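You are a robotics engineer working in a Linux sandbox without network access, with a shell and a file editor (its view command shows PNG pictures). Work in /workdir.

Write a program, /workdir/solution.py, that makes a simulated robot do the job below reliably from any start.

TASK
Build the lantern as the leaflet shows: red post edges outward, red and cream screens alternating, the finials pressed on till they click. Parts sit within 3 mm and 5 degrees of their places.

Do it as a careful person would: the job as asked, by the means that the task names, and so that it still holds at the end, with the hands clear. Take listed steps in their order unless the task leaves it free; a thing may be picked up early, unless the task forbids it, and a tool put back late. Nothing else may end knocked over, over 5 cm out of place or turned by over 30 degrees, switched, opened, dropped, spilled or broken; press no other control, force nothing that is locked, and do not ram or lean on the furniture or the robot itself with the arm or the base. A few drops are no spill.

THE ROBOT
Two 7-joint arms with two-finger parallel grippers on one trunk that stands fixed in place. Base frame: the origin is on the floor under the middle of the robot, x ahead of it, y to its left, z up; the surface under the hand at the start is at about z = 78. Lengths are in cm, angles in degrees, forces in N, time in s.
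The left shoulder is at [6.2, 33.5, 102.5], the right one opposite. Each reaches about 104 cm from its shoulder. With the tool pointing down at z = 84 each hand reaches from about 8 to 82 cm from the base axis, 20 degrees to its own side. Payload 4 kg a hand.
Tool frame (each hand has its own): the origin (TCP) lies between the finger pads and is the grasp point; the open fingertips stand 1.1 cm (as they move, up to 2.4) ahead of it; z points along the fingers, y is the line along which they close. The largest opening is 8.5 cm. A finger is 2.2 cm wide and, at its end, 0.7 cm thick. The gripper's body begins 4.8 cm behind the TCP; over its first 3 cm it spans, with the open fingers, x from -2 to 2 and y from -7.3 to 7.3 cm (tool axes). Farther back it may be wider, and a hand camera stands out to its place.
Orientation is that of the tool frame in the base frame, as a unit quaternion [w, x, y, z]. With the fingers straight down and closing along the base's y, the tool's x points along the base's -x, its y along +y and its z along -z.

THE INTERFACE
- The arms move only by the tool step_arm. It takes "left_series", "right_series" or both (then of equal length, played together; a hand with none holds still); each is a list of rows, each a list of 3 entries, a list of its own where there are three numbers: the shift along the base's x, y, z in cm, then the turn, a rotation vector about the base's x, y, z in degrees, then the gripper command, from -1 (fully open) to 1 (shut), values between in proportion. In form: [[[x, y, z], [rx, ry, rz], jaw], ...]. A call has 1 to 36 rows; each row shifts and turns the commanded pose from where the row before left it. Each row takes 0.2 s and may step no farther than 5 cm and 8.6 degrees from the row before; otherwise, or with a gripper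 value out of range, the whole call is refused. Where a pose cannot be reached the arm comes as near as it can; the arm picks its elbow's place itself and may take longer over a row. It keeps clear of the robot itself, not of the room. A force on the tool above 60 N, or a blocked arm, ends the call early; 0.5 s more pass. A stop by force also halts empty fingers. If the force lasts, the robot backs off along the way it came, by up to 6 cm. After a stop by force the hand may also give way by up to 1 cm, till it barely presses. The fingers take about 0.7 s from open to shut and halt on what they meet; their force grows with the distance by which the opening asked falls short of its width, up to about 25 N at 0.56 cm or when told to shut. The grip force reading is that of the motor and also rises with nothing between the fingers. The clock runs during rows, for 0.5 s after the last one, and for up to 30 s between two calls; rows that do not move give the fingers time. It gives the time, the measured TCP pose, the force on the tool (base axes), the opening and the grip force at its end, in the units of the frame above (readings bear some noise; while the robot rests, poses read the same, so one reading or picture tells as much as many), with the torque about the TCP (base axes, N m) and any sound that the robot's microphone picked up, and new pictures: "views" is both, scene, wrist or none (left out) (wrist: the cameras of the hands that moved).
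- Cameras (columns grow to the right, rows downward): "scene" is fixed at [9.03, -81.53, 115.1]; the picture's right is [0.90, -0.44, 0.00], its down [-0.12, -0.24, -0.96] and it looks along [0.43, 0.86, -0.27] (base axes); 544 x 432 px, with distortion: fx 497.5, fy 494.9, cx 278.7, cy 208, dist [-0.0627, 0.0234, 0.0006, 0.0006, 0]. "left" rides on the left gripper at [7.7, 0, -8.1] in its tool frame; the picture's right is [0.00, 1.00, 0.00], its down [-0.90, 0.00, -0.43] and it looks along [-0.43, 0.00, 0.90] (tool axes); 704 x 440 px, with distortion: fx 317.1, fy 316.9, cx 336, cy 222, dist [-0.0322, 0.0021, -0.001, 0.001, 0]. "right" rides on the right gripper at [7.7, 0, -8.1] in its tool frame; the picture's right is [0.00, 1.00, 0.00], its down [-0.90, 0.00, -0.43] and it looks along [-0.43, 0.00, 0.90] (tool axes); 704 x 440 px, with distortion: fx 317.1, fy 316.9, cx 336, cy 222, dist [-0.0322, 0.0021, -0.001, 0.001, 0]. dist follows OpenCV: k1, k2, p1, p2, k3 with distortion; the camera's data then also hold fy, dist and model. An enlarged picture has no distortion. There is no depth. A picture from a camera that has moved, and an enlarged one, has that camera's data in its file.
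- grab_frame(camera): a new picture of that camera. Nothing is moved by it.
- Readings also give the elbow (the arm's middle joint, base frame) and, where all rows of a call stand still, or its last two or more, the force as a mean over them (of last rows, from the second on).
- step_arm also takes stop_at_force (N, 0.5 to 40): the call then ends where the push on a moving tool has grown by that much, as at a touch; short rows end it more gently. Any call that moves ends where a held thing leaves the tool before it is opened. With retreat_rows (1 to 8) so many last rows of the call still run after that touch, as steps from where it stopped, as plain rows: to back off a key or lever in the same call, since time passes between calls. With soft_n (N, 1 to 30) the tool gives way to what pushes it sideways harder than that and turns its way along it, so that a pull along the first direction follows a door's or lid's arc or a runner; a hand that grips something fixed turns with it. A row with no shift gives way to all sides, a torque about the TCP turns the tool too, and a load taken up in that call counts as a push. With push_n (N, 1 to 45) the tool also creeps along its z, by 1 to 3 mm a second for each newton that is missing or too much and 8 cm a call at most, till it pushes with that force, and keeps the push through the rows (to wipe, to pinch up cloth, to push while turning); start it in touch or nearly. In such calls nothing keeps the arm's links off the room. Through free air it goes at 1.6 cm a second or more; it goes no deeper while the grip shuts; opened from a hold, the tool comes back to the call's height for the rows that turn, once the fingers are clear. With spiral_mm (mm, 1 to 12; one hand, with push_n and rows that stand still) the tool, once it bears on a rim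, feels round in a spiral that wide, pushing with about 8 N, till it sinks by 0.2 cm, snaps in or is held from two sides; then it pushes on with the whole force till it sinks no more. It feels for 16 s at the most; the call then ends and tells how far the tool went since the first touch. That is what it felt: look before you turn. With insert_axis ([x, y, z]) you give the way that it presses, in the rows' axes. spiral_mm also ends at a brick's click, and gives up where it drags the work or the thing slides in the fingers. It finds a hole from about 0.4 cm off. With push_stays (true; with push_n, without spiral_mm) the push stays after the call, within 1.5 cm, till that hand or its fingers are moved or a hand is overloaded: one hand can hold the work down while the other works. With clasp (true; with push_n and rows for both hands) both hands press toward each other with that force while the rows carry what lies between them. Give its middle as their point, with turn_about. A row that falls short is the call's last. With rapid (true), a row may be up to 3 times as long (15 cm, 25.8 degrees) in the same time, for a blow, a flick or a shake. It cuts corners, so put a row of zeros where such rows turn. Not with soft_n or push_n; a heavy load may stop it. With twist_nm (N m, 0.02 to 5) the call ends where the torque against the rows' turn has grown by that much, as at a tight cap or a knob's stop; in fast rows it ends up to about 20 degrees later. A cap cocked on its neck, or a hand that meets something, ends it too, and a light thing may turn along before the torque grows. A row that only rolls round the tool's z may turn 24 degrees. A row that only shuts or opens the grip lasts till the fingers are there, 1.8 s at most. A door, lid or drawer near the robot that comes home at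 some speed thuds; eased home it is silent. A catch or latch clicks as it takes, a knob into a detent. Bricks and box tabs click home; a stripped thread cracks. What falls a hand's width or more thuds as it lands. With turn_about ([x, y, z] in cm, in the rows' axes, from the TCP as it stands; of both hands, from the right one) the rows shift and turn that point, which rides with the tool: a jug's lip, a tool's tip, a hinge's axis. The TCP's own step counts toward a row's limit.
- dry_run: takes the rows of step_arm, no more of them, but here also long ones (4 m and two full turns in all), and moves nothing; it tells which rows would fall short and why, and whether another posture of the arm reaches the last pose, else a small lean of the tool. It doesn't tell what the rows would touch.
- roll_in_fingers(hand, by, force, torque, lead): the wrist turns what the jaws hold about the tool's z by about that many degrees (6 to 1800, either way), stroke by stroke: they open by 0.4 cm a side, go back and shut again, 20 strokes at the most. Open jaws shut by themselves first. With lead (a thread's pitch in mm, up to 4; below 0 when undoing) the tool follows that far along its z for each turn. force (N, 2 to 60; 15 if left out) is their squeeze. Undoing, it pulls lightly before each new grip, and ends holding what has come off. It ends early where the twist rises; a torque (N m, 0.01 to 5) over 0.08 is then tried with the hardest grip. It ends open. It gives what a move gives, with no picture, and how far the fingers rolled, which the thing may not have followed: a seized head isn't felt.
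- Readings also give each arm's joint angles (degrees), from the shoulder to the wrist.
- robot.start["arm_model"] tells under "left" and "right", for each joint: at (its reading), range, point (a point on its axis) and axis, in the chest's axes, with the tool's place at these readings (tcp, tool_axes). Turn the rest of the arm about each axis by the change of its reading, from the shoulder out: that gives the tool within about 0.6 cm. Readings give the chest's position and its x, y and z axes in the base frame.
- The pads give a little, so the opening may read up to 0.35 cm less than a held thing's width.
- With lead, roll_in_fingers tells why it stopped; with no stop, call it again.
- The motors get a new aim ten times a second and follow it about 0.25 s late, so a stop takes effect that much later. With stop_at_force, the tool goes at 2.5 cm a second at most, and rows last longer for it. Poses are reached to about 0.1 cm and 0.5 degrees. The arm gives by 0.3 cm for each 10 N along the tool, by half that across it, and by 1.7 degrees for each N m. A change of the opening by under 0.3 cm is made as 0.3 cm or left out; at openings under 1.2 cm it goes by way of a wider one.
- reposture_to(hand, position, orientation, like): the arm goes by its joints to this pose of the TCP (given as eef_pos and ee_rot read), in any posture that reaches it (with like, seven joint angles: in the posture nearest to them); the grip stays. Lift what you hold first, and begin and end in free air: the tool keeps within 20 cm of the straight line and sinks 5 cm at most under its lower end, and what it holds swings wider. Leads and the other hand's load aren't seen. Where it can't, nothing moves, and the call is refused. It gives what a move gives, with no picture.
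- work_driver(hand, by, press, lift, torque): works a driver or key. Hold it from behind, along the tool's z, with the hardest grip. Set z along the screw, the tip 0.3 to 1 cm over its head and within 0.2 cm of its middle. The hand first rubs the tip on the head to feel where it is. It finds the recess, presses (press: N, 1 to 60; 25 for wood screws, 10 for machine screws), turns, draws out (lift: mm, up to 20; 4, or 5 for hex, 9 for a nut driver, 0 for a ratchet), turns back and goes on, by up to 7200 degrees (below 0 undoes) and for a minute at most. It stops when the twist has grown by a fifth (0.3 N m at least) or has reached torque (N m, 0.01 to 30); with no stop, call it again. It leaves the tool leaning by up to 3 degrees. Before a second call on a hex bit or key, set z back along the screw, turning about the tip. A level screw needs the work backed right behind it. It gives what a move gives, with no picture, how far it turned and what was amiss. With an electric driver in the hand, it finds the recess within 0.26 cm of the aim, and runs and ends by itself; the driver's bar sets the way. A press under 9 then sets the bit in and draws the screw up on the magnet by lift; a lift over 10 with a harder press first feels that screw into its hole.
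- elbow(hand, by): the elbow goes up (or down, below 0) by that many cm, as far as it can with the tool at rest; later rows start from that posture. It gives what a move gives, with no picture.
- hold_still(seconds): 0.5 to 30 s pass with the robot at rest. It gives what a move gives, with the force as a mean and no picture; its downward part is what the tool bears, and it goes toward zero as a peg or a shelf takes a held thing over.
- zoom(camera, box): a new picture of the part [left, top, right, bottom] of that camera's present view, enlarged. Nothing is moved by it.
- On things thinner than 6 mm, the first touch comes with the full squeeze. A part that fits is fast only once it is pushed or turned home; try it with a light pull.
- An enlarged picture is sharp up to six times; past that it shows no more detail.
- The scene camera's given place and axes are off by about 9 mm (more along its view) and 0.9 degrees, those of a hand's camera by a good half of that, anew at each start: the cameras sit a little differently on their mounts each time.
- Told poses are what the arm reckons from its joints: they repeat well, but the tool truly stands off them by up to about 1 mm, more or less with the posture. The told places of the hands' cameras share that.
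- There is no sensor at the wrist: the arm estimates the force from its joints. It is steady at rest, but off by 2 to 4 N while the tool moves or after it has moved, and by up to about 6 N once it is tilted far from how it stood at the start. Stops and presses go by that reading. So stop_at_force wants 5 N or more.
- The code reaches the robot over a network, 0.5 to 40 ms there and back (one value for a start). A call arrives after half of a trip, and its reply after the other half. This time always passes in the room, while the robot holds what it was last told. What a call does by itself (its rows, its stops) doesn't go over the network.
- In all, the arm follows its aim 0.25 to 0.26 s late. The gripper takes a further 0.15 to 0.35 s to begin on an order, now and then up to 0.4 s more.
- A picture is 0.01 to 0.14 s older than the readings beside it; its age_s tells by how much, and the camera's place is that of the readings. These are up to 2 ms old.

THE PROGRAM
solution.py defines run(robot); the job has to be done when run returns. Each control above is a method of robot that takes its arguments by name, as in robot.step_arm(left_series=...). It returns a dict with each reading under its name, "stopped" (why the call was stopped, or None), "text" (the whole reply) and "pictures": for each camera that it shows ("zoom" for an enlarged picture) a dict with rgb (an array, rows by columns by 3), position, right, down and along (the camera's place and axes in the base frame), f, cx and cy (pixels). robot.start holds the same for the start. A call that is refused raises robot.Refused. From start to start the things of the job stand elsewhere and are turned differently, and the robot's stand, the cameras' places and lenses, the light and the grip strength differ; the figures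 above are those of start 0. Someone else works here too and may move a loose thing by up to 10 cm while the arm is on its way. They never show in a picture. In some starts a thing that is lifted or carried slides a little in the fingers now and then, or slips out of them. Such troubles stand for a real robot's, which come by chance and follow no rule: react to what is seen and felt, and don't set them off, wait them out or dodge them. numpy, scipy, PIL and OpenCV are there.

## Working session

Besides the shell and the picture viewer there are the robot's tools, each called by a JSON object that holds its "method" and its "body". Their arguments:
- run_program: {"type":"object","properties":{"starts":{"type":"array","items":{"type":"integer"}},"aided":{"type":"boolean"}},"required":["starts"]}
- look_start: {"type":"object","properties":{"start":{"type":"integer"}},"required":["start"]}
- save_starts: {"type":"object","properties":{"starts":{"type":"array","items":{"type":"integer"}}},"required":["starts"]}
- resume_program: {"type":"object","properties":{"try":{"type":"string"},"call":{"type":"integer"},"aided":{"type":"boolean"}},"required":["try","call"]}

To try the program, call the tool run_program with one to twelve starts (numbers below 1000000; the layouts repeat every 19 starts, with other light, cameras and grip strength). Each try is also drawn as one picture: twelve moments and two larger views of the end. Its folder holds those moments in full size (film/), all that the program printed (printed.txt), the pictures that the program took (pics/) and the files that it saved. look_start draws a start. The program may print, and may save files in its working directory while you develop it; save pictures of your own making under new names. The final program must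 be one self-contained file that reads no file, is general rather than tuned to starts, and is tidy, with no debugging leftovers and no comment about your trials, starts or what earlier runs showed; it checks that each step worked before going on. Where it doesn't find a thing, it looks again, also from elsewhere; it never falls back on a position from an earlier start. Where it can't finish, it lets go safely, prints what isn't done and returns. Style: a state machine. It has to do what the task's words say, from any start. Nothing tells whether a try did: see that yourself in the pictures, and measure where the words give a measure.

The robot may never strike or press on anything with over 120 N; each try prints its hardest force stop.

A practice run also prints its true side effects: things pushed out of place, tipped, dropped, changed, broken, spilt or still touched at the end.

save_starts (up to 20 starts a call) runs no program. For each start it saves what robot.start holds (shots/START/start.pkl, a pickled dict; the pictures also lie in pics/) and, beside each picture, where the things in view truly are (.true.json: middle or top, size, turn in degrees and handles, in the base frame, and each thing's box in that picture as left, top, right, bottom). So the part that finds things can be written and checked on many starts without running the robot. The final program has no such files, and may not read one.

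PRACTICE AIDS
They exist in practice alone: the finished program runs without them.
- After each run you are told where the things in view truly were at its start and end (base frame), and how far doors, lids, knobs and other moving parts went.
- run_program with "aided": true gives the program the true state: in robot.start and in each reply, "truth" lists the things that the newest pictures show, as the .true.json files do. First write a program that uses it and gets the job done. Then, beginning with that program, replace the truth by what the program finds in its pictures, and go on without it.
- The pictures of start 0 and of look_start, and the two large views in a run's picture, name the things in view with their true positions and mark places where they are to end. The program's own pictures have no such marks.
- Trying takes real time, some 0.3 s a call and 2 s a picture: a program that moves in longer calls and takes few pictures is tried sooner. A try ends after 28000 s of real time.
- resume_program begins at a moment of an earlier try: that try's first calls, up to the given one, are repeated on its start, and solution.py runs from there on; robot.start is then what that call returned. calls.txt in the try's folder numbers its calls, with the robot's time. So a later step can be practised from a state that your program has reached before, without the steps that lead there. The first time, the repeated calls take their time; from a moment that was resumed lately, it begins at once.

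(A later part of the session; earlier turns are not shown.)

```bash
cd /workdir; cat src/h_job.py
```

```text
# ------------------------------------------------------------------------------- the job

class State(enum.Enum):
    SURVEY = enum.auto()        # find the trays and the base
    CALIBRATE = enum.auto()     # measure the cameras' mounts
    NEXT = enum.auto()          # what the leaflet asks for next
    CHOOSE = enum.auto()        # which part, and how to take it
    TAKE = enum.auto()
    RELAY = enum.auto()         # lay it down where it can be taken better
    SHIFT = enum.auto()         # draw the base within reach of both arms
    CARRY = enum.auto()
    ALIGN = enum.auto()
    INSERT = enum.auto()
    CHECK = enum.auto()
    PRESS = enum.auto()
    INSPECT = enum.auto()
    RECOVER = enum.auto()
    FINISH = enum.auto()
    DONE = enum.auto()


TOUCH = 8.0             # the force that counts as a touch
LIGHT_TOUCH = 6.0
MOST_FAILURES = 6       # at one seat
MOST_MISSES = 18        # tries in which a part comes down beside its seat
MOST_SETBACKS = 30
MOST_STATES = 450


class Job:
    """The state machine.  Each state is a method that gives the next state."""

    def __init__(self, robot):
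        self.rig = Rig(robot)
        self.arms = {side: Arm(self.rig, side) for side in ("left", "right")}
        self.arm = self.arms["right"]
        self.bench = Bench()
        self.seat = self.part = self.grasp = None
        self.goal = None        # the tool's pose with the held part in its seat
        self.taken = None       # the held part as it was taken, in the tool's frame
        self.sunk = 0.0         # how far it has slid down since
        self.falls = {}         # how far it may have, each with what speaks against it
        self.lost_at = None     # where a part was before it went missing
        self.calibrated = False
        self.setbacks = self.relays = self.shifts = self.inspections = 0

    def run(self):
        state = State.SURVEY
        for count in itertools.count():
            if state is State.DONE:
                break
            if count > MOST_STATES:
                state = State.FINISH
            try:
                state = getattr(self, state.name.lower())()
            except Setback as setback:
                print(f"{state.name.lower()}: {setback}")
                state = State.RECOVER
        self.report()

    def report(self):
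        undone = [f"{seat.name} not in place" for seat in self.bench.seats if not seat.filled]
        undone += ["finial not pressed home" for seat in self.bench.steps[-1] if seat.filled and not seat.pressed]
        print("not done: " + ", ".join(undone) if undone else "the lantern is built")

    # moving about

    def obstacles(self, arm=None):
        hands = [Thing(HAND, other.pose) for other in self.arms.values() if other is not (arm or self.arm)]
        unknown = [] if self.bench.fences else [Thing(UNKNOWN, Pose(TABLE_Z * UP))]
        return self.bench.things() + self.bench.fences + hands + unknown

    def park(self, arm):
        if norm(arm.pose.p - arm.rest.p) > 2:
            poses = [arm.rest.spun(yaw) for yaw in range(0, 360, 30)]
            costs = effort(arm, poses) + [arm.pose.angle_to(pose) / 300 for pose in poses]
            arm.travel(poses[costs.argmin()], self.obstacles(arm))

    def use(self, side):
        """Gives that arm the room; the other one keeps its camera on the lantern."""
        self.arm, other = self.arms[side], self.arms["left" if side == "right" else "right"]
        if self.calibrated:
            bench = self.bench
            pose = lookout(other, base_place(bench, self.arms).p, bench.things() + bench.fences)
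            if norm(other.pose.p - pose.p) > 3 or other.pose.angle_to(pose) > 8:
                if Thing(HAND, pose).distance(self.arm.pose @ self.arm.balls()[:, :3]).min() < 7:
                    self.park(self.arm)
                other.travel(pose, self.obstacles(other), None if other.load else OPEN)
        else:
            self.park(other)
        return self.arm

    def aside(self, point, size):
        """An enlarged picture from the hand that is not at work."""
        return [arm.zoom(point, size) for arm in self.arms.values() if arm is not self.arm]

    def look_at(self, point, distance=36.0, **choices):
        """A picture of the point from above, or None where the arm can't get there."""
        pose = vantage(self.arm, point, distance, self.obstacles(), **choices)
        if pose is None:
            return None
        self.arm.travel(pose, self.obstacles())
        return self.arm.look()

    def carrier(self):
        return next((arm for arm in self.arms.values() if arm.load), None)

    def in_hand(self):
        arm = self.arm
        return [arm.held, Thing(fingers_shape(arm.width), arm.pose)] if arm.load else []

    def search(self, kind):
        """Looks from place to place till all the parts of that kind are known."""
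        bench = self.bench
        left, right, base = bench.trays["left"].pose, bench.trays["right"].pose, bench.base.pose
        places = {"left": [left @ [x, y, 1] for x, y in ((-13, -5), (0, -3), (-13, -22), (-12, 12), (4, -20), (3, 13))],
                  "right": [right @ [x, y, 1] for x, y in ((2, 0), (15, 3), (-3, 18), (14, 20))]}
        tour = [(kind.hand, place) for place in places.pop(kind.hand)] + [(kind.hand, base.p)]
        tour += [(side, place) for side in places for place in places[side]]
        if self.lost_at is not None:
            tour.insert(0, (self.arm.side, np.r_[self.lost_at[:2], TABLE_Z + 1]))
        self.lost_at = None
        for side, place in tour:
            if bench.lacks(kind) > 0 and self.use(side) and self.look_at(place):
                bench.spot(kind, self.arm)

    def locate_base(self, views):
        """Brings the base's pose up to date; if it isn't there, finds it afresh and breaks off."""
        bench = self.bench
        middle = bench.base.pose.p + bench.top() * UP
        if bench.refit_base(views, self.in_hand()):
            return
        if bench.refit_base(self.aside(middle, 40), self.in_hand()):
            bench.refit_base(views, self.in_hand(), least=0.35)
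            return
        for shift in (vec(0, 0, 0), vec(-6, 6, 0), vec(-6, -6, 0)):
            view = self.look_at(middle + shift, 32)
            if view and bench.spot_base(view, self.in_hand()):
                raise Setback("the base had to be found again")
        raise Setback("the base is not to be seen")

    def verify(self, seat, view):
        """Makes sure that the part is in its seat, from other sides if the view leaves a doubt."""
        point = self.bench.seated(seat).pose @ [0, 0, seat.kind.height]
        for yaws in (None, range(0, 180, 20), range(180, 360, 20)):
            view = self.look_at(point, 24, yaws=yaws, tilts=(0, -10)) if yaws else view
            if view and self.bench.is_seated(seat, [view]):
                return
        seat.filled, self.lost_at = False, point
        raise Setback(f"the {seat.name} is not in its place")

    # getting to know the bench

    def survey(self):
        self.bench = bench = Bench()
        places = np.roll([(47, 22), (60, 20), (38, 18), (50, 32)], -self.setbacks, axis=0)
        for side in ("right", "left"):
            self.arm = arm = self.arms[side]
            if arm.is_wound():
                arm.unwind(self.obstacles())
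            for x, y in places:
                view = self.look_at(vec(x, y * arm.sign, TABLE_Z), 44, tilts=(-12, -20))
                if view and side not in bench.trays:
                    arm.gauge([view], rough=True)
                    bench.spot_tray(side, [view])
                if view and side in bench.trays and (bench.base or bench.spot_base(view) or side == "right"):
                    break
        if len(bench.trays) < 2 or not bench.base:
            raise Setback("the trays and the base are not all to be seen")
        bench.fence_in()
        return State.CALIBRATE

    def calibrate(self):
        bench = self.bench
        for side, kind in (("right", SCREENS), ("left", POSTS)):
            arm, tray = self.use(side), bench.trays[side]
            bench.loose += bench.rack(kind)
            point = tray.pose @ [-6 if side == "left" else 3, 0, 2]
            outward = azimuth(point - arm.shoulder) + 180
            yaws = [outward + offset for offset in (-135, -45, 45, 135)]
            if wrap(azimuth(-arm.pose.R[:, 0]) - outward) > 0:
                yaws.reverse()
            views = [self.look_at(point, 35, tilts=(0, -10, -20), yaws=[yaw]) for yaw in yaws]
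            bench.calibrate(arm, kind, [view for view in views if view])
            bench.refit_base([view for view in views if view])
        self.calibrated = True
        for kind in (CANDLES, FINIALS):
            if kind is FINIALS:
                bench.spot(kind, self.arm)
            self.search(kind)
        return State.NEXT

    # one part after another

    def next(self):
        bench = self.bench
        self.seat = None
        if not any(seat.filled for seat in bench.seats) and self.relays < 6 and self.choose_misplaced():
            return State.TAKE
        for step in bench.steps:
            empty = [seat for seat in step if not seat.filled]
            if empty:
                shoulder = self.arms[empty[0].kind.hand].shoulder
                self.seat = max(empty, key=lambda seat: norm(bench.seated(seat).pose.p - shoulder))
                return State.CHOOSE
        self.seat = min((seat for seat in bench.steps[-1] if not seat.pressed), key=lambda seat: seat.failures, default=None)
        return State.PRESS if self.seat else State.INSPECT

    def choose_misplaced(self):
        """Picks a finial that lies in the base's way or that the lantern would shut in."""
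        bench, arm = self.bench, self.arms["left"]
        place = base_place(bench, self.arms)
        way = np.array([pose.p for pose in leg(bench.base.pose, place)])
        for part in bench.parts(FINIALS):
            nearest = norm((way - part.middle)[:, :2]).min()
            blocks = len(way) > 1 and nearest < 12.5
            if blocks or nearest < 18 and not best_take(arm, [part], bench.finished(place))[1]:
                _, self.part, self.grasp = best_take(arm, [part], self.obstacles(arm))
                if self.part:
                    self.use("left")
                    return True
        return False

    def choose(self):
        bench, seat = self.bench, self.seat
        parts = bench.parts(seat.kind, seat.colour)
        if not parts or self.lost_at is not None:
            self.search(seat.kind)
            parts = bench.parts(seat.kind, seat.colour)
        goal = base_place(bench, self.arms) @ seat.pose if seat.kind is CANDLES else bench.seated(seat).pose
        for side in sorted(self.arms, key=lambda side: side != seat.kind.hand):
            arm = self.arms[side]
            obstacles = [thing for thing in self.obstacles(arm) if thing.shape is not HAND]
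            _, self.part, self.grasp = best_take(arm, parts, obstacles, goal, 6 + 10 * seat.relays)
            if self.part:
                self.use(side)
                return State.TAKE
        bench.loose = [part for part in bench.loose if part not in parts]
        raise Setback(f"no {seat.name} can be taken" if parts else f"no {seat.name} is to be seen")

    def take(self):
        arm, bench, grasp, kind = self.arm, self.bench, self.grasp, KIND_OF[self.part.shape]
        planned = self.part.pose @ grasp.tool
        arm.travel(arm.within_reach(planned.backed(STAND_OFF)), self.obstacles(), grasp.gap)
        point, size = kind.focus(self.part)
        views = [arm.look()] + ([arm.zoom(point, size)] if size else [])
        part = bench.confirm(self.part, views, arm.wood)
        if part is None:
            self.lost_at = point
            raise Setback(f"the {kind.name} is not where it was")
        others = [thing for thing in self.obstacles() if thing is not part]
        if taking_cost(arm, part, grasp, others, least=-0.08) >= BARRED:
            raise Setback(f"the {kind.name} lies otherwise than it seemed")
        pick = part.pose @ grasp.tool
        gate = arm.within_reach(pick.backed(kind.gate))
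        arm.move(arm.within_reach(pick.backed(STAND_OFF)), gate)
        short = arm.feel(pick, TOUCH)
        width = arm.set_gap(0) if short < 0.5 else 0
        if not 0.97 * grasp.narrowest - 0.3 < width < 1.03 * grasp.width + 0.3:
            arm.set_gap(grasp.gap)
            arm.move(gate)
            raise Setback(f"the fingers did not get the {kind.name}")
        bench.loose.remove(part)
        self.part, nominal, lies = part, grasp.tool.inv(), arm.pose.inv() @ part.pose
        arm.grasp, arm.width, arm.load = grasp, width, part.at(Pose([lies.p[0], nominal.p[1], lies.p[2]], nominal.R))
        self.goal, self.taken, self.sunk, self.falls = None, arm.load, 0.0, {0.0: 0.0}
        if arm.feel(arm.within_reach(arm.pose.raised(kind.lift)), 25, careful=(0.6, 0)) > 0.5:
            arm.let_go(grasp.gap)
            raise Setback(f"the {kind.name} does not come away")
        return self.onward()

    def onward(self):
        """Where the part in the hand goes."""
        if self.seat is None or not self.grasp.direct:
            return State.RELAY
        far = norm(base_place(self.bench, self.arms).p - self.bench.base.pose.p) > 0.1
        return State.SHIFT if self.seat.kind is CANDLES and far and self.shifts < 4 else State.CARRY

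    def relay(self):
        self.relays += 1
        self.lay_down()
        if self.seat:
            self.seat.relays += 1
            if self.seat.relays > 3:
                raise Setback(f"the {self.seat.name} can't be taken the right way")
        return State.NEXT

    def lay_down(self):
        """Lays a round part on a free place, or any other where it was taken."""
        arm, bench, part = self.use(self.carrier().side), self.bench, self.part
        kind = KIND_OF[part.shape]
        if isinstance(kind, RoundKind):
            later = [thing for thing in bench.things() if thing.shape is not BASE]
            later += bench.fences + bench.finished(base_place(bench, self.arms))
            part = lay_place(arm, self.grasp, part, bench, self.obstacles(), later) or part
        goal = part.pose @ arm.load.pose.inv()
        arm.travel(arm.within_reach(goal.raised(kind.lift)), self.obstacles())
        arm.feel(goal.raised(-0.1), TOUCH)
        bench.loose.append(part)
        arm.let_go(self.grasp.gap)
        arm.back_off()

    def shift(self):
        """Draws the base along by the shut fingers in its well."""
        self.shifts += 1
        bench = self.bench
        arm = self.use("left" if self.arms["right"].load else "right")
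        arm.travel(self.fingers_on(bench.base.pose.p + STAND_OFF * UP), self.obstacles(), 0)
        self.locate_base([arm.look()])
        well, place = bench.base.pose.p, base_place(bench, self.arms).p
        inside, way = Pose(well + (fingertip(0) - 1.1) * UP, arm.pose.R), unit(place - well)
        arm.move(inside.raised(2.2))
        if arm.feel(inside, TOUCH) < 0.3:
            arm.feel(inside.shifted(place - well + 0.8 * way), 30, careful=(1.2, 1.0))
            arm.move(arm.pose.shifted(-0.8 * way))
            bench.base = bench.base.at(bench.base.pose.shifted((arm.pose.p - well) * [1, 1, 0]))
        arm.move(arm.pose.raised(STAND_OFF + 3))
        bench.spot_base(arm.look())
        self.locate_base([arm.latest])
        return self.onward()

    def fingers_on(self, point):
        """An easy pose with the shut fingers straight down and their tips at the point."""
        arm = self.arm
        poses = [arm.within_reach(Pose(point + fingertip(0) * UP, tool_axes(yaw))) for yaw in range(0, 360, 15)]
        costs = effort(arm, poses) + crowding(clearance(hand_balls(0), poses, self.obstacles()), 0.3, 1.0)
        return poses[np.argmin(costs + [arm.pose.angle_to(pose) / 150 for pose in poses])]

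    def carry(self):
        arm = self.use(self.carrier().side)
        seat, obstacles = self.seat, self.obstacles()
        seated = self.bench.seated(seat).pose
        poses, costs = placings(arm, seat.kind, seated, arm.load.pose, self.grasp.gap, obstacles)
        costs += [arm.pose.angle_to(pose) / 400 + sum(pose.angle_to(bad) < 35 for bad in seat.awkward) for pose in poses]
        self.goal = poses[costs.argmin()]
        hover = self.goal.raised(seat.kind.hover).shifted(-seat.kind.stand_back * self.goal.R[:, 0])
        if seat.kind is FINIALS:
            pin = seated @ patch([0, 0], 0.35, seat.kind.entry)
            beside = [hover.shifted(distance * heading(yaw)) for distance in (0, 1, 2.5, 4) for yaw in range(0, 360, 45)]
            hover = max(beside, key=lambda pose: arm.sees(pose, pin, []))
        arm.travel(arm.within_reach(hover), obstacles)
        return State.ALIGN

    def align(self):
        """Sees how the part sits in the fingers and where its seat is."""
        arm, bench, seat, kind = self.arm, self.bench, self.seat, self.seat.kind
        views, aside = [arm.look()], []
        if kind.close_up:
            views.append(arm.zoom((arm.held.pose.p + bench.seated(seat).pose @ [0, 0, kind.entry]) / 2, kind.close_up))
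        if kind.sag or seat.misses % 4 == 3:
            taken = self.taken.at(arm.pose @ self.taken.pose)
            aside = self.aside(taken.middle - kind.sag / 2 * UP,
                               np.ptp(taken.corners[:, 2]) + kind.sag + 4 + 8 * (kind is RINGS))
        self.sunk = arm.see_load(self.taken, views, aside, bench.things(), self.falls)
        self.locate_base(views)
        seated = bench.pinned(seat, views, self.in_hand()) if kind is FINIALS else bench.seated(seat).pose
        tries = max(seat.misses - 1, 0)
        dither = 0.075 * math.sqrt(tries) * heading(azimuth(arm.pose.R[:, 1]) + 137.5 * tries)
        self.goal = kind.nearest_turn(seated, arm.held.pose).shifted(dither) @ arm.load.pose.inv()
        return State.INSERT

    def lower(self, height, force, **manner):
        """Lowers the part to that height over its seat or till it meets the force; gives its height.

        A small error in the hand's turn is left as it is and made up for at the part's foot.
        """
        arm, goal = self.arm, self.goal
        if arm.aim.angle_to(goal) < 0.6 and arm.pose.angle_to(goal) < 1:
            goal = Pose(goal.p + (goal.R - arm.pose.R) @ arm.load.pose.p, arm.aim.R)
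        arm.feel(goal.raised(height), force, **manner)
        return arm.pose.p[2] - goal.p[2]

    def insert(self):
        """Feels the part into its seat, lightly past the entry and firmly to the bottom."""
        arm, seat, kind = self.arm, self.seat, self.seat.kind
        clicks, inside = self.rig.clicks, max(kind.entry - 0.9, kind.release)
        arm.move(arm.within_reach(self.goal.raised(kind.hover)))
        over = kind.entry + kind.approach - 0.1
        if self.lower(over, TOUCH) > over + 0.3:
            return self.withdraw()
        height = self.lower(inside, LIGHT_TOUCH, careful=(4, 0), pace=0.15)
        if inside + 0.15 < height and all(abs(height - ledge) > 0.95 for ledge in kind.ledges):
            height = self.lower(inside, TOUCH, careful=(4, 0), pace=0.15)
        spare = max(self.sunk, 0)
        for force in (TOUCH, 2 * TOUCH):
            if kind.release + 0.15 < height < max(inside + 0.15, kind.home) and (force == TOUCH or height > kind.home):
                height = self.lower(kind.release - spare, force, careful=(0.4, 1.4 + spare))
        if not -0.7 < height < kind.home:
            return self.withdraw()
        self.locate_base([arm.look()])
        if norm((arm.held.pose.p - self.bench.seated(seat).pose.p)[:2]) > 0.6:
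            return self.withdraw()
        seat.filled, seat.pressed = True, self.rig.clicks > clicks
        arm.let_go(self.grasp.gap)
        arm.back_off()
        return State.CHECK

    def withdraw(self):
        """Notes what the stop tells of the part's place in the fingers, and lifts it for another try."""
        arm, seat, kind = self.arm, self.seat, self.seat.kind
        height = (arm.pose @ self.taken.pose).p[2] - self.bench.seated(seat).pose.p[2]
        falls = [height - level for level in kind.ledges + (0,) * bool(kind.sag)]
        falls = [fall for fall in falls if -0.95 < fall < kind.sag + 0.95]
        self.falls = {fall: 0.1 * min(abs(fall - self.sunk), 1) for fall in falls or [self.sunk]}
        seat.misses += 1
        if seat.misses % 6 == 0:
            seat.awkward.append(self.goal)
        clear = kind.entry + kind.approach + max(0, *self.falls)
        arm.feel(arm.pose.raised(max(clear - height, 0.5)), 30, careful=(0.4, 0))
        if seat.misses > MOST_MISSES:
            raise Setback(f"the {seat.name} does not go in")
        return State.CARRY

    def check(self):
        self.verify(self.seat, self.arm.look())
        return State.NEXT

    def press(self):
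        """Presses a finial down with the shut fingers till it clicks."""
        bench, seat = self.bench, self.seat

        def top():
            return bench.seated(seat).pose @ [0, 0, FINIAL_HEIGHT]

        arm = self.use("left" if norm((top() - self.arms["left"].shoulder)[:2]) < 65 else "right")
        above = self.fingers_on(top() + 5 * UP)
        arm.travel(above, self.obstacles(), 0)
        self.locate_base([arm.look()])
        self.verify(seat, arm.latest)
        arm.travel(above, self.obstacles())
        home = arm.within_reach(Pose(top() + fingertip(0) * UP, swing(arm.pose.axis, -UP) @ arm.pose.R))
        arm.move(home.raised(1.0))
        clicks = self.rig.clicks
        for force in (22, 36):
            if self.rig.clicks == clicks:
                arm.feel(home.raised(-2.8), force, careful=(0, 4))
        seat.pressed = self.rig.clicks > clicks
        arm.move(arm.within_reach(home.raised(2.5)))
        if not seat.pressed:
            raise Setback("the finial did not click")
        return State.NEXT

    def inspect(self):
        """Looks the lantern over from three sides; the ring and the finials hold all the rest."""
        bench, arm = self.bench, self.use("left")
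        point = bench.base.pose.p + 9 * UP
        outward = azimuth(point - arm.shoulder) + 180
        views = [self.look_at(point, 34, tilts=(10, 0, -10), yaws=[outward + offset]) for offset in (-120, 0, 120)]
        views = [view for view in views if view]
        self.locate_base(views)
        for seat in bench.steps[-2] + bench.steps[-1]:
            seat.filled = bench.is_seated(seat, views)
        self.inspections += 1
        missing = [seat for seat in bench.seats if not seat.filled]
        return State.NEXT if missing and self.inspections < 3 and missing[0].kind is FINIALS else State.FINISH

    # trouble

    def recover(self):
        self.setbacks += 1
        if self.seat:
            self.seat.failures += 1
        if self.setbacks > MOST_SETBACKS or (self.seat.failures if self.seat else 0) > MOST_FAILURES:
            return State.FINISH
        if not self.calibrated:
            return State.SURVEY if self.setbacks < 4 else State.FINISH
        for arm in self.arms.values():
            if arm.dropped:
                self.lost_at, arm.dropped = arm.dropped.middle, None
        if self.seat and self.goal and self.carrier():
            self.seat.awkward.append(self.goal)
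        return self.onward() if self.carrier() else State.NEXT

    def finish(self):
        """Lets go safely and takes the hands away."""
        for step in (self.lay_down, self.set_down_here):
            with contextlib.suppress(Setback):
                if self.carrier():
                    step()
        for arm in (self.arm, *self.arms.values()):
            with contextlib.suppress(Setback):
                self.park(arm)
        return State.DONE

    def set_down_here(self):
        arm = self.carrier()
        arm.feel(arm.pose.raised(TABLE_Z - arm.held.corners[:, 2].min()), TOUCH)
        arm.let_go(arm.grasp.gap)
        arm.back_off()


def run(robot):
    Job(robot).run()
```

```bash
cd /workdir; cat src/e_parts.py src/f_bench.py
```

```text
# ------------------------------------------------------------ how each kind of part is handled

class Grasp:
    """A way to take a part: the tool's pose in the part's frame, and the openings."""

    def __init__(self, tip, fingers, closing, width, spare, cost=0.0):
        self.tool = Pose(tip - fingertip(width) * fingers,
                         np.column_stack([np.cross(closing, fingers), closing, fingers]))
        self.width, self.gap, self.cost = width, min(width + spare, OPEN), cost
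        self.narrowest = width      # the opening if the part turns in the grip
        self.direct = True          # fit for setting the part in, not just for moving it
        self.sag = 0.0              # how far the part could slide toward its foot and still be held


X, Y, Z = np.eye(3)


def both_ways(tip, fingers, closing, *rest, direct=True, sag=0.0):
    """A grasp, and the same with the camera on the other side.  To set a part in, the camera
    must not be on the side of its foot."""
    grasps = [Grasp(tip, fingers, sign * closing, *rest) for sign in (1, -1)]
    for grasp in grasps:
        grasp.direct, grasp.sag = direct and grasp.tool.R[2, 0] > -0.3, sag
    return grasps


def tipped(fingers, toward, angle):
    return math.cos(math.radians(angle)) * fingers + math.sin(math.radians(angle)) * toward


def pad_dip(angle):
    """How far a pad's corner lies under the middle of its tip when the fingers are tipped."""
    return 1.1 * abs(math.sin(math.radians(angle)))


class Kind:
    """A kind of part.  Heights are those of the part over its seat."""

    name, shape, hand = "", None, "left"
    entry = hover = 0.0     # where it begins to go in; where it waits and is looked at
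    sag = 0.0               # how far it could slide down and still be held from above
    ledges = ()             # where it can come to rest other than in its seat
    approach = 0.9          # from how far over the entry it may meet something
    release = -0.4          # how far down the hand heads with it
    home = 0.75             # under this height it is in
    stand_back = 0.0        # how far beside its seat it is looked at, for a plain background
    lift = 3.0              # what frees it from where it lay
    gate = 4.0              # how far back from a grasp the fingers are clear of it
    height = 0.0
    symmetry = 360          # the least turn about z that changes nothing
    close_up = 6.0          # the size of a close look at it
    least_agreement = 0.5

    def fit_loose(self, part, views, others, scale=1.0):
        """A loose part's pose, from a guess that is good to some millimetres."""
        raise NotImplementedError

    def grasps(self, part):
        raise NotImplementedError

    def focus(self, part):
        """What to enlarge before taking it, and how large."""
        return part.middle, self.close_up

    def nearest_turn(self, seated, held):
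        """Of the like poses in a seat, the one nearest to how the part is held."""
        return min((seated.spun(yaw) for yaw in range(0, 360, self.symmetry)), key=held.angle_to)


class RoundKind(Kind):
    """A part that is round about its axis and may stand or lie."""

    symmetry = 15
    radius = waist = 0.0    # waist: the middle of its thick part along the axis
    rock = 0.0              # how far its top may be propped up as it lies

    def resting(self, centre, direction=None):
        """Standing, or lying with its top toward that heading, its waist at the centre."""
        pose = Pose(centre) if direction is None else Pose.lying(centre, direction)
        return Thing(self.shape, pose @ Pose([0, 0, -self.waist]))

    def nearest_turn(self, seated, held):
        return Pose(seated.p, swing(held.axis, UP) @ held.R)

    def fitter(self, part, views, others, scale=1.0):
        side = 0.28 * self.radius * scale
        lying = (0.04 * self.rock, side, side, 8 * scale, self.rock, 0)
        slack = lying if part.lying else (side, side, 0.05, 1, 1, 0)
        return Fit(part, views, slack, others, part.pose @ Pose([0, 0, self.waist]))

    def fit_loose(self, part, views, others, scale=1.0):
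        return best_fit([self.fitter(part, views, others, scale)])

    def from_above(self, height, width, spare):
        """Grasps on a standing part, the fingers' lowest corner at that height."""
        grasps = []
        for yaw, tilt in itertools.product(range(0, 360, 30), (0, 25, -25)):
            fingers = tipped(-Z, heading(yaw), tilt)
            tip = (height + pad_dip(tilt)) * Z + heading(yaw) * (0.45 * self.radius * np.sign(tilt))
            grasps.append(Grasp(tip, fingers, heading(yaw + 90), width, spare, abs(tilt) / 25))
            grasps[-1].sag = self.sag
        return grasps


class Candle(RoundKind):
    name, shape = "candle", CANDLE
    entry, hover, sag, gate, height, close_up = WELL_DEPTH, 5.5, 3.1, 6.0, CANDLE_HEIGHT, 13.0
    ledges, least_match = (WELL_DEPTH,), 1.55
    radius, waist, rock = CANDLE_RADIUS, CANDLE_BODY / 2, 7.0

    def grasps(self, part):
        if not part.lying:
            return self.from_above(2.6, 3.95, 1.8)
        grasps = []
        for tilt in (30, 40, 20, 10, 0, -15, -30):
            tip = vec(-1.5 + pad_dip(tilt), 0, 3.2 if tilt >= 20 else 2.8)
            grasps += both_ways(tip, tipped(-X, -Z, tilt), Y, 3.95, 1.5, abs(tilt - 35) / 25, direct=tilt >= 20)
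        return grasps

    def likeness(self, light, red, yellow):
        return ramp(yellow, -0.09, -0.2) * ramp(light, -0.55, -0.25) * ramp(red, 0.25, 0.1)


class Finial(RoundKind):
    name, shape = "finial", FINIAL
    entry, hover, release, home, gate, height = PIN - RING_THICK, 2.6, 0.4, 0.6, 2.8, FINIAL_HEIGHT
    radius, waist, rock = FINIAL_RADIUS, 1.0, 1.0
    ledges, least_agreement, least_match = (entry,), 0.42, 1.2
    nose_down = Pose().turned(turn([0, -23, 0]), vec(-FINIAL_RADIUS, 0, 1.33))

    def fit_loose(self, part, views, others, scale=1.0):
        """A lying finial rests on its side or, seldom, tipped over onto its knob."""
        level = part.at(part.pose @ self.nose_down.inv()) if part.pose.lean > 101 else part
        found, score = super().fit_loose(level, views, others, scale)
        if part.lying and score > 0.45:
            nosed, better = super().fit_loose(level.at(level.pose @ self.nose_down), views, others, scale)
            found, score = (nosed, better) if better > score + 0.04 else (found, score)
        return found, score

    def grasps(self, part):
        if not part.lying:
            return self.from_above(0.3, 1.78, 1.0)
        grasps = []
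        for tilt in (30, 40, 20, 0, -20, -35):
            low = -FINIAL_RADIUS + 0.15 + pad_dip(tilt)
            for along in ((0.8, 1.1) if tilt >= 20 else (0.75, 0.2, 1.4)):
                grasps += both_ways(vec(low, 0, along), tipped(-X, -Z, tilt), Y, 1.78, 0.9,
                                    abs(tilt - 30) / 25 + abs(along - 0.8), direct=tilt >= 20)
        return grasps + [grasp for slant in range(-75, 76, 15) for grasp in self.by_the_ends(slant)]

    def by_the_ends(self, slant):
        """Grasps that close at that angle to a lying finial's axis, to get it out of a tight place.
        At a slant it may swing round between the pads."""
        closing, across, grasps = tipped(Z, Y, slant), tipped(Y, -Z, slant), []
        extent = np.vstack(cones(self.shape.profiles[0][0])) @ closing
        middle = (extent.min() + extent.max()) / 2 * closing + across[2] * FINIAL_HEIGHT / 2 * across
        for tilt, aside in itertools.product((0, 20, -20, 35, -35), (0, 0.5, -0.5)):
            tip = middle + (0.15 - FINIAL_RADIUS + pad_dip(tilt)) * X + (aside + tilt / 100) * across
            cost = 2 + abs(tilt) / 40 + abs(aside) + (4 + abs(math.sin(math.radians(2 * slant))) if slant else 0)
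            grasps += both_ways(tip, tipped(-X, across, tilt), closing, np.ptp(extent), 0.9, cost, direct=False)
        for grasp in grasps:
            grasp.narrowest = 2 * FINIAL_RADIUS
        return grasps

    def likeness(self, light, red, yellow):
        return ramp(yellow, 0.1, 0.3) * ramp(red, 0.45, 0.3) * ramp(light, -1.9, -1.4)


class Post(Kind):
    name, shape = "post", POST
    entry, hover, sag, lift, gate, height = TENON, 6.7, 4.6, 2.6, 7.0, POST_BODY + PIN
    ledges = (TENON,)

    def fit_loose(self, part, views, others, scale=1.0):
        """Fits it both ways round, as its tenon allows; the red edge decides."""
        fits = []
        for yaw in (0, 180):
            guess = part.at(part.pose.spun(yaw))
            found, score = fit(guess, views, (0.15 * scale, 0.15 * scale, 0.03, 0.3, 0.3, 2), others)
            fits.append((score + 0.5 * self.red_edge(found, views, others), score, found))
        _, score, found = max(fits, key=lambda each: each[0])
        return found, score

    @staticmethod
    def red_edge(part, views, others):
        """The share of the red edge's place that looks red."""
        line = part.pose @ np.linspace([0.7, 0, 1], [0.7, 0, POST_BODY - 0.5], 30)
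        shares = []
        for view in views:
            colours = view.colours(line + 0.12 * unit(view.eye - line), [*others, part])
            shares += list(colours[:, 0] > 2 * colours[:, 1] + 15)
        return np.mean(shares) if len(shares) > 8 else 0.3

    def focus(self, part):
        return part.pose @ [0, 0, POST_BODY - 0.5], 7.0

    def grasps(self, part):
        return both_ways(vec(-0.13, 0, POST_BODY - self.sag), -Z, X, 1.73, 1.6, sag=self.sag)


class Screen(Kind):
    name, shape, hand = "screen", SCREEN, "right"
    entry, hover, height, symmetry, close_up = POST_BODY, POST_BODY + PIN + 5.5, SCREEN_HEIGHT, 180, 12.0
    sag, gate, approach, home, stand_back = 5.0, 5.7, PIN + 0.9, 1.0, 1.2
    ledges = (POST_BODY, POST_BODY + PIN)

    def fit_loose(self, part, views, others, scale=1.0):
        return fit(part, views, (0.08 * scale, 0.25 * scale, 0.03, 0.15, 1.0 * scale, 0.7), others)

    def focus(self, part):
        return part.pose @ [0, 0, SCREEN_HEIGHT], 10.0

    def grasps(self, part):
        return [grasp for sag in (self.sag, self.sag - 1.2)
                for grasp in both_ways(vec(0, 0, SCREEN_HEIGHT - sag), -Z, X, 0.39, 1.3, 2 * (self.sag - sag), sag=sag)]

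    @staticmethod
    def colour(part, views, others):
        """"red" or "cream", or None where too little of its panel shows."""
        grid = itertools.product((-0.25, 0.25), np.linspace(-2.5, 2.5, 9), np.linspace(3, 10.6, 12))
        points = part.pose @ list(grid)
        facing = [view for view in views if abs(unit(view.eye - part.middle) @ part.pose.R[:, 0]) > 0.15]
        colours = np.vstack([np.zeros((0, 3))] + [view.colours(points, [*others, part]) for view in facing])
        if len(colours) < 20:
            return None
        red = np.mean(colours[:, 0] > 1.7 * colours[:, 1])
        return "red" if red > 0.55 else "cream" if red < 0.4 else None


class Ring(Kind):
    name, shape, hand = "ring", RING, "right"
    entry, hover, gate, height, symmetry, close_up = PIN, 3.2, 2.5, RING_THICK, 60, None
    ledges = (PIN,)

    def fit_loose(self, part, views, others, scale=1.0):
        return fit(part, views, (0.25 * scale, 0.25 * scale, 0.05, 0.2, 0.2, 1.5 * scale), others)

    def grasps(self, part):
        grasps = []
        for yaw, (depth, cost) in itertools.product(range(30, 360, 60), ((-0.6, 0), (0.15, 2))):
            grasps += both_ways(6.8 * heading(yaw) + depth * Z, -Z, heading(yaw), 3.33, 2.0, cost)
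        return grasps


CANDLES, POSTS, SCREENS, RINGS, FINIALS = Candle(), Post(), Screen(), Ring(), Finial()
KIND_OF = {kind.shape: kind for kind in (CANDLES, POSTS, SCREENS, RINGS, FINIALS)}


class Seat:
    """Where a part belongs, in the base's frame."""

    def __init__(self, kind, radius, yaw, height, colour=None):
        self.kind, self.colour = kind, colour
        self.pose = Pose.flat(radius * heading(yaw) + height * UP, yaw)
        self.filled = self.pressed = False
        self.failures = self.misses = self.relays = 0
        self.awkward = []           # poses of the hand from which the part would not go in

    @property
    def name(self):
        return f"{self.colour} {self.kind.name}" if self.colour else self.kind.name


def leaflet():
    """The leaflet's steps, each a list of seats."""
    return [[Seat(CANDLES, 0, 0, -WELL_DEPTH)],
            [Seat(POSTS, SOCKET_RADIUS, yaw, 0) for yaw in range(0, 360, 60)],
            [Seat(SCREENS, BAY_RADIUS, yaw, 0, "red") for yaw in range(30, 360, 120)],
            [Seat(SCREENS, BAY_RADIUS, yaw, 0, "cream") for yaw in range(90, 360, 120)],
            [Seat(RINGS, 0, 0, POST_BODY)],
            [Seat(FINIALS, SOCKET_RADIUS, yaw, POST_BODY + RING_THICK) for yaw in range(0, 360, 60)]]


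# ------------------------------------------------------------------ what stands on the table

SOCKETS = [placed(rectangle(-0.55, 0.55, -0.45, 0.45), 60 * k, (SOCKET_RADIUS, 0))[::-1] for k in range(6)]
BASE_LOOPS = [polygon(9.7), polygon(2.12, 12)[::-1], *SOCKETS]
RING_LOOPS = [polygon(9.8), polygon(5.73, 6, 30)[::-1], *SOCKETS]
TRAYS = {"left": (POST_TRAY, POST_BOARD), "right": (SCREEN_TRAY, SCREEN_BOARD)}
RACKS = {POSTS: [Pose.flat([x, y, RACK_TOP], -90) for x, y in RACK_PLACES],
         SCREENS: [Pose([x, y, BOARD]) for x, y in SLOT_PLACES]}
TRAY_YAWS = range(-40, 41, 2)
BARE_WOOD = {"left": ((-18, -7), (-12, -7), (-15, 1), (-15, 7)), "right": ((-6, -8.5), (-6, 8.5), (8, -8.5), (8, 8.5))}
WORK_AREA = (10, -62), (92, 58)


def ramp(value, zero, one):
    return np.clip((value - zero) / (one - zero), 0, 1)


def tint(rgb, wood):
    """How much lighter, redder and yellower than the trays' wood."""
    ratio = np.log((rgb + 6) / (wood + 6))
    return ratio[..., 1], ratio[..., 0] - ratio[..., 1], ratio[..., 1] - ratio[..., 2]


def patch(centre, radius, height):
    return np.array([[centre[0] + x, centre[1] + y, height]
                     for x, y in itertools.product(np.linspace(-radius, radius, 7), repeat=2)])


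def find_flat(shape, loops, height, rise, yaws, views, others=()):
    """A thing whose outline lies at that height, rise over its origin; None if not seen."""
    matches = [Plan(view, height, *WORK_AREA, 0.33, others).match(loops, yaws) for view in views]
    fits = [Fit(Thing(shape, pose.raised(-rise)), views, (0.5, 0.5, 0.3, 0.4, 0.4, 2), others)
            for pose, score in matches if score > 0.25]
    thing, score = best_fit(fits) if fits else (None, 0)
    return thing.at(Pose.flat([*thing.pose.p[:2], height - rise], thing.pose.yaw)) if score > 0.6 else None


class Bench:
    """The trays, the lantern so far and the loose parts, as last seen."""

    def __init__(self):
        self.trays = {}
        self.base = None
        self.loose = []
        self.steps = leaflet()
        self.fences = []

    @property
    def seats(self):
        return [seat for step in self.steps for seat in step]

    def seated(self, seat):
        return Thing(seat.kind.shape, self.base.pose @ seat.pose, seat.colour)

    def lantern(self):
        return [self.base] + [self.seated(seat) for seat in self.seats if seat.filled] if self.base else []

    def finished(self, place):
        """The trays and the whole lantern, its base at that pose."""
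        parts = [Thing(seat.kind.shape, place @ seat.pose) for seat in self.seats if seat.kind is not CANDLES]
        return [*self.trays.values(), Thing(BASE, place), *parts]

    def top(self):
        """How high the lantern stands over its base."""
        return max([0] + [seat.pose.p[2] + seat.kind.height for seat in self.seats if seat.filled])

    def things(self):
        return [*self.trays.values(), *self.lantern(), *self.loose]

    def parts(self, kind, colour=None):
        return [part for part in self.loose if part.shape is kind.shape and part.colour == colour]

    def lacks(self, kind):
        """How many parts of that kind are still needed and not known."""
        needed = sum(seat.kind is kind and not seat.filled for seat in self.seats)
        return needed - sum(part.shape is kind.shape for part in self.loose)

    def floor_at(self, point):
        """The height of the table, tray or base under the point."""
        heights = [TABLE_Z]
        for thing in [*self.trays.values(), *self.lantern()[:1]]:
            local = thing.pose.inv() @ point
            heights += [thing.pose.p[2] + prism.high for prism in thing.shape.prisms
                        if np.ptp(prism.plan, axis=0).min() > 3 and prism.distance(np.r_[local[:2], prism.low + 0.1]) < 0]
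        return max(heights)

    def fence_in(self):
        """Keeps the hands high beside the trays and behind the base, where other things stand."""
        left, right = self.trays["left"].pose, self.trays["right"].pose
        self.fences = [Thing(Shape().solid(rectangle(-25, 40, 21, 60), 0, 11), left),
                       Thing(Shape().solid(rectangle(-20, 40, -60, -13), 0, 8), right)]
        behind = max(self.base.pose.p[0] + 13, (left @ [7.5, -11, 0])[0])
        sides = (right @ [24, 15, 0])[1], (left @ [6.5, -5, 0])[1]
        stand = Shape()
        for distance, height in ((0, 6), (4, 13), (9, 26)):
            stand.solid(rectangle(behind + distance, behind + 35, *sides), 0, height)
        self.fences.append(Thing(stand, Pose([0, 0, TABLE_Z])))

    def rack(self, kind):
        """The parts of that kind, where their tray would hold them."""
        return [Thing(kind.shape, self.trays[kind.hand].pose @ place) for place in RACKS[kind]]

    def is_new(self, part):
        return all(other.shape is not part.shape or norm(other.middle - part.middle) > 1.5
                   for other in self.things())

    def calibrate(self, arm, kind, views):
        """Measures the arm's camera on its fingers and its tray, then notes what the tray holds."""
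        racked = self.parts(kind)
        if len(views) < 3:
            raise Setback(f"the {arm.side} camera can't be brought round its tray")
        arm.gauge(views, rough=True)
        for _ in range(2):
            arm.mount = mount_by_target(self.trays[arm.side], views, self.loose, arm.mount)
            arm.gauge(views)
            self.spot_tray(arm.side, views)
        if kind is SCREENS:
            self.spot_ring(views)
        tray = self.trays[arm.side]
        bare = tray.pose @ np.vstack([patch(place, 2, BOARD) for place in BARE_WOOD[arm.side]])
        arm.wood = np.median(np.vstack([view.colours(bare, self.loose) for view in views]), axis=0)
        self.loose = [part for part in self.loose if part not in racked]
        self.spot_racked(kind, views)
        if self.lacks(kind) > 3:
            raise Setback(f"the {arm.side} camera's pictures do not agree with its tray")

    def spot_tray(self, side, views):
        shape, board = TRAYS[side]
        tray = find_flat(shape, [board], TABLE_Z + BOARD, BOARD, TRAY_YAWS, views, self.loose)
        found = tray is not None and norm(tray.pose.p - self.trays.get(side, tray).pose.p) < 12
        if found:
            self.trays[side] = tray
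        return found

    def spot(self, kind, arm):
        """Notes the loose parts of that kind in the arm's newest picture."""
        if isinstance(kind, RoundKind):
            self.spot_round(kind, arm)
        elif kind is RINGS:
            self.spot_ring([arm.latest])
        else:
            self.spot_tray(kind.hand, [arm.latest])
            self.spot_racked(kind, [arm.latest])

    def spot_racked(self, kind, views):
        """Notes the posts or screens that stand in their tray."""
        places = [part for part in self.rack(kind) if self.is_new(part)]
        for place in places:
            others = self.things() + [other for other in places if other is not place]
            others = [other for other in others if norm(other.pose.p - place.pose.p) > 1]
            part, score = kind.fit_loose(place, views, others)
            if kind is SCREENS:
                part.colour = kind.colour(part, views, others)
            if score > kind.least_agreement and (part.colour or kind is POSTS):
                self.loose.append(part)

    def spot_ring(self, views):
        others = [thing for thing in self.things() if thing.shape is not SCREEN_TRAY]
        finds = []
        for rest in (RING_REST, BOARD, 0):
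            ring = find_flat(RING, RING_LOOPS, TABLE_Z + rest + RING_THICK, RING_THICK, range(0, 60, 3), views, others)
            if ring:
                finds.append(RINGS.fit_loose(ring, views, others))
        if finds:
            self.loose.append(max(finds, key=lambda each: each[1])[0])

    def likeness(self, kind, view, wood, middle, span, fineness):
        """A plan round the middle, and how much each cell of it looks like that kind of part."""
        low, high = np.maximum(middle[:2] - span, WORK_AREA[0]), np.minimum(middle[:2] + span, WORK_AREA[1])
        others = [thing for thing in self.things() if thing.shape not in (POST_TRAY, SCREEN_TRAY, BASE)]
        plan = Plan(view, TABLE_Z + BOARD / 2 + kind.radius, low, high, kind.radius / fineness, others)
        if kind is FINIALS:
            plan.valid &= ~plan.behind(self.base)
        likeness = np.float32(kind.likeness(*tint(plan.rgb, wood)) * plan.valid)
        disc = cv2.getStructuringElement(cv2.MORPH_ELLIPSE, (int(0.7 * fineness) | 1,) * 2)
        return plan, cv2.morphologyEx(likeness, cv2.MORPH_CLOSE, disc)

    def spot_round(self, kind, arm):
        """Notes the candle or the finials in the arm's newest picture: blobs of the right
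        colour and size, each then tried in an enlarged picture, standing and lying."""
        view = arm.latest
        plan, likeness = self.likeness(kind, view, arm.wood, view.eye, 30, 6)
        blobs = cv2.GaussianBlur(likeness, (0, 0), 3.5) - cv2.GaussianBlur(likeness, (0, 0), 11)
        peaks = np.argwhere((blobs == ndimage.maximum_filter(blobs, 9)) & (blobs > 0.2))
        for peak in sorted(peaks, key=lambda at: -blobs[tuple(at)])[:len(self.parts(kind)) + self.lacks(kind) + 3]:
            point = plan.point(*peak)
            known = any(thing.hides(point[None], view.eye, 0.1)[0] for thing in self.parts(kind) + self.fences)
            if self.lacks(kind) > 0 and not known:
                part = self.identify(kind, arm.zoom(point, kind.close_up), arm.wood, point)
                if part and self.is_new(part):
                    self.loose.append(part)

    def identify(self, kind, view, wood, point):
        """The round part that shows on the sight line through the point, or None."""
        plan, likeness = self.likeness(kind, view, wood, point, 4 * kind.radius, 12)
        others, guesses, finds = self.things(), [], []
        floors = (TABLE_Z, TABLE_Z + BOARD, TABLE_Z + RACK_TOP, TABLE_Z + BASE_HEIGHT)
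        for floor, direction in itertools.product(floors, (None, *range(0, 360, 15))):
            centre = at_height(view.eye, point, floor + (kind.waist if direction is None else kind.radius))
            if any(abs(self.floor_at(centre + kind.radius * heading(yaw)) - floor) < 0.06 for yaw in range(0, 360, 60)):
                part, overlap = plan.overlap(kind.resting(centre, direction), likeness, 10)
                centre = part.pose @ [0, 0, kind.waist]
                free = all(other.distance(centre) > 0.6 * kind.radius for other in others if other.shape is POST)
                if free and abs(self.floor_at(centre) - floor) < 0.06:
                    guesses.append((overlap, part))
        while guesses and len(finds) < 4:
            guess = max(guesses, key=lambda each: (not each[1].lying, each[0]))[1]
            guesses = [each for each in guesses if angle_between(each[1].pose.axis, guess.pose.axis) > 40]
            finds.append(self.match_round(kind, guess, view, plan, likeness))
        match, part = max(finds, key=lambda each: each[0], default=(0, None))
        return part if match > kind.least_match else None

    def match_round(self, kind, guess, view, plan, likeness):
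        """Fits a round part; gives how well its edges, its colour and its flame bear it out."""
        others = self.things()
        part, score = kind.fit_loose(guess, [view], others, 0.8)
        flame = agreement(Thing(FLAME, part.pose), [view], [*others, part]) if kind is CANDLES else 0
        return score + plan.overlap(part, likeness, 1)[1] + flame / 2, part

    def confirm(self, part, views, wood):
        """Sees whether a loose part is still there; gives it as it now shows, or forgets it."""
        kind = KIND_OF[part.shape]
        self.loose.remove(part)
        if isinstance(kind, RoundKind):
            plan, likeness = self.likeness(kind, views[-1], wood, part.middle, 4 * kind.radius, 12)
            match, part = self.match_round(kind, part, views[-1], plan, likeness)
            there = match > kind.least_match - 0.1
        else:
            part, score = kind.fit_loose(part, views, self.things())
            there = score > kind.least_agreement
        if there:
            self.loose.append(part)
        return part if there else None

    def frame(self):
        """The lantern as one thing.  The screens have play, so they only hide."""
        shape = Shape().add(BASE, Pose())
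        for seat in self.seats:
            if seat.filled:
                shape.add(seat.kind.shape, seat.pose, seat.kind in (POSTS, RINGS, FINIALS))
        return Thing(shape, self.base.pose)

    def set_base(self, pose):
        """Notes the base's pose; of its six like turns, the one nearest to the last."""
        last = self.base.pose.yaw if self.base else 0
        self.base = Thing(BASE, Pose.flat([*pose.p[:2], TABLE_Z + BASE_HEIGHT], last + wrap(pose.yaw - last, 60)))

    def refit_base(self, views, others=(), least=0.5):
        """Fits the lantern as it stands; tells whether it was about where it was thought to be."""
        frame, others = self.frame(), [*others, *self.loose]
        found, score = fit(frame, views, (0.15, 0.15, 0.04, 0.05, 0.05, 0.8), others)
        if score < 0.62:
            fits = [Fit(frame.at(frame.pose.spun(yaw)), views, (0.5, 0.5, 0.04, 0.05, 0.05, 1.5), others)
                    for yaw in (0, -3, 3)]
            moved, better = best_fit(fits, 2)
            found, score = (moved, better) if better > score + 0.03 else (found, score)
        if score > least:
            self.set_base(found.pose)
        return score > least

    def spot_base(self, view, others=()):
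        """Finds the base afresh, with whatever stands on it."""
        others, trays = [*others, *self.loose], list(self.trays.values())
        if self.base:
            fits = [Fit(each, [view], (0.4, 0.4, 0.04, 0.05, 0.05, 1.8), others) for each in sweep(self.frame(), view, trays)]
            found, score = best_fit(fits) if fits else (None, 0)
            if score > 0.5:
                self.set_base(found.pose)
                return True
        found = find_flat(BASE, BASE_LOOPS, TABLE_Z + BASE_HEIGHT, 0, range(0, 60, 3), [view], others)
        if found and all(tray.distance(found.pose.p) > 7 for tray in trays):
            self.set_base(found.pose)
            return True
        return False

    def pinned(self, seat, views, others):
        """A finial's seat, centred on the pin as it shows: first with the hole round it, then by itself."""
        pose, others = self.seated(seat).pose, [*others, self.seated(self.steps[-2][0])]
        post, away = pose.raised(-POST_BODY - RING_THICK), unit((pose.p - views[-1].eye) * [1, 1, 0])
        guess = best_fit([Fit(Thing(PIN_IN_HOLE, post.shifted(step * away)), views[-1:], (0.1, 0.1, 0.01, 0, 0, 0), others[:-1])
                          for step in (0, -0.2, 0.2, -0.4, 0.4)], 5)[0]
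        pin, score = fit(Thing(POST_PIN, guess.pose), views[-1:], (0.05, 0.05, 0.02, 0, 0, 0), others)
        return Pose([*pin.pose.p[:2], pose.p[2]], pose.R) if score > 0.5 else pose

    def is_seated(self, seat, views):
        """Whether the part shows in its seat; one that is hidden is taken on trust."""
        part = self.seated(seat)
        others = [thing for thing in self.things() if thing.shape is not part.shape
                  or norm(thing.pose.p - part.pose.p) > 0.1]
        if not traces_of(part, views, others, 0):
            return seat.filled
        found, score = fit(part, views, (0.1, 0.1, 0.15, 0.5, 0.5, 1), others, Pose(part.middle, part.pose.R))
        return score > 0.4 and norm(found.middle - part.middle) < 0.35
```

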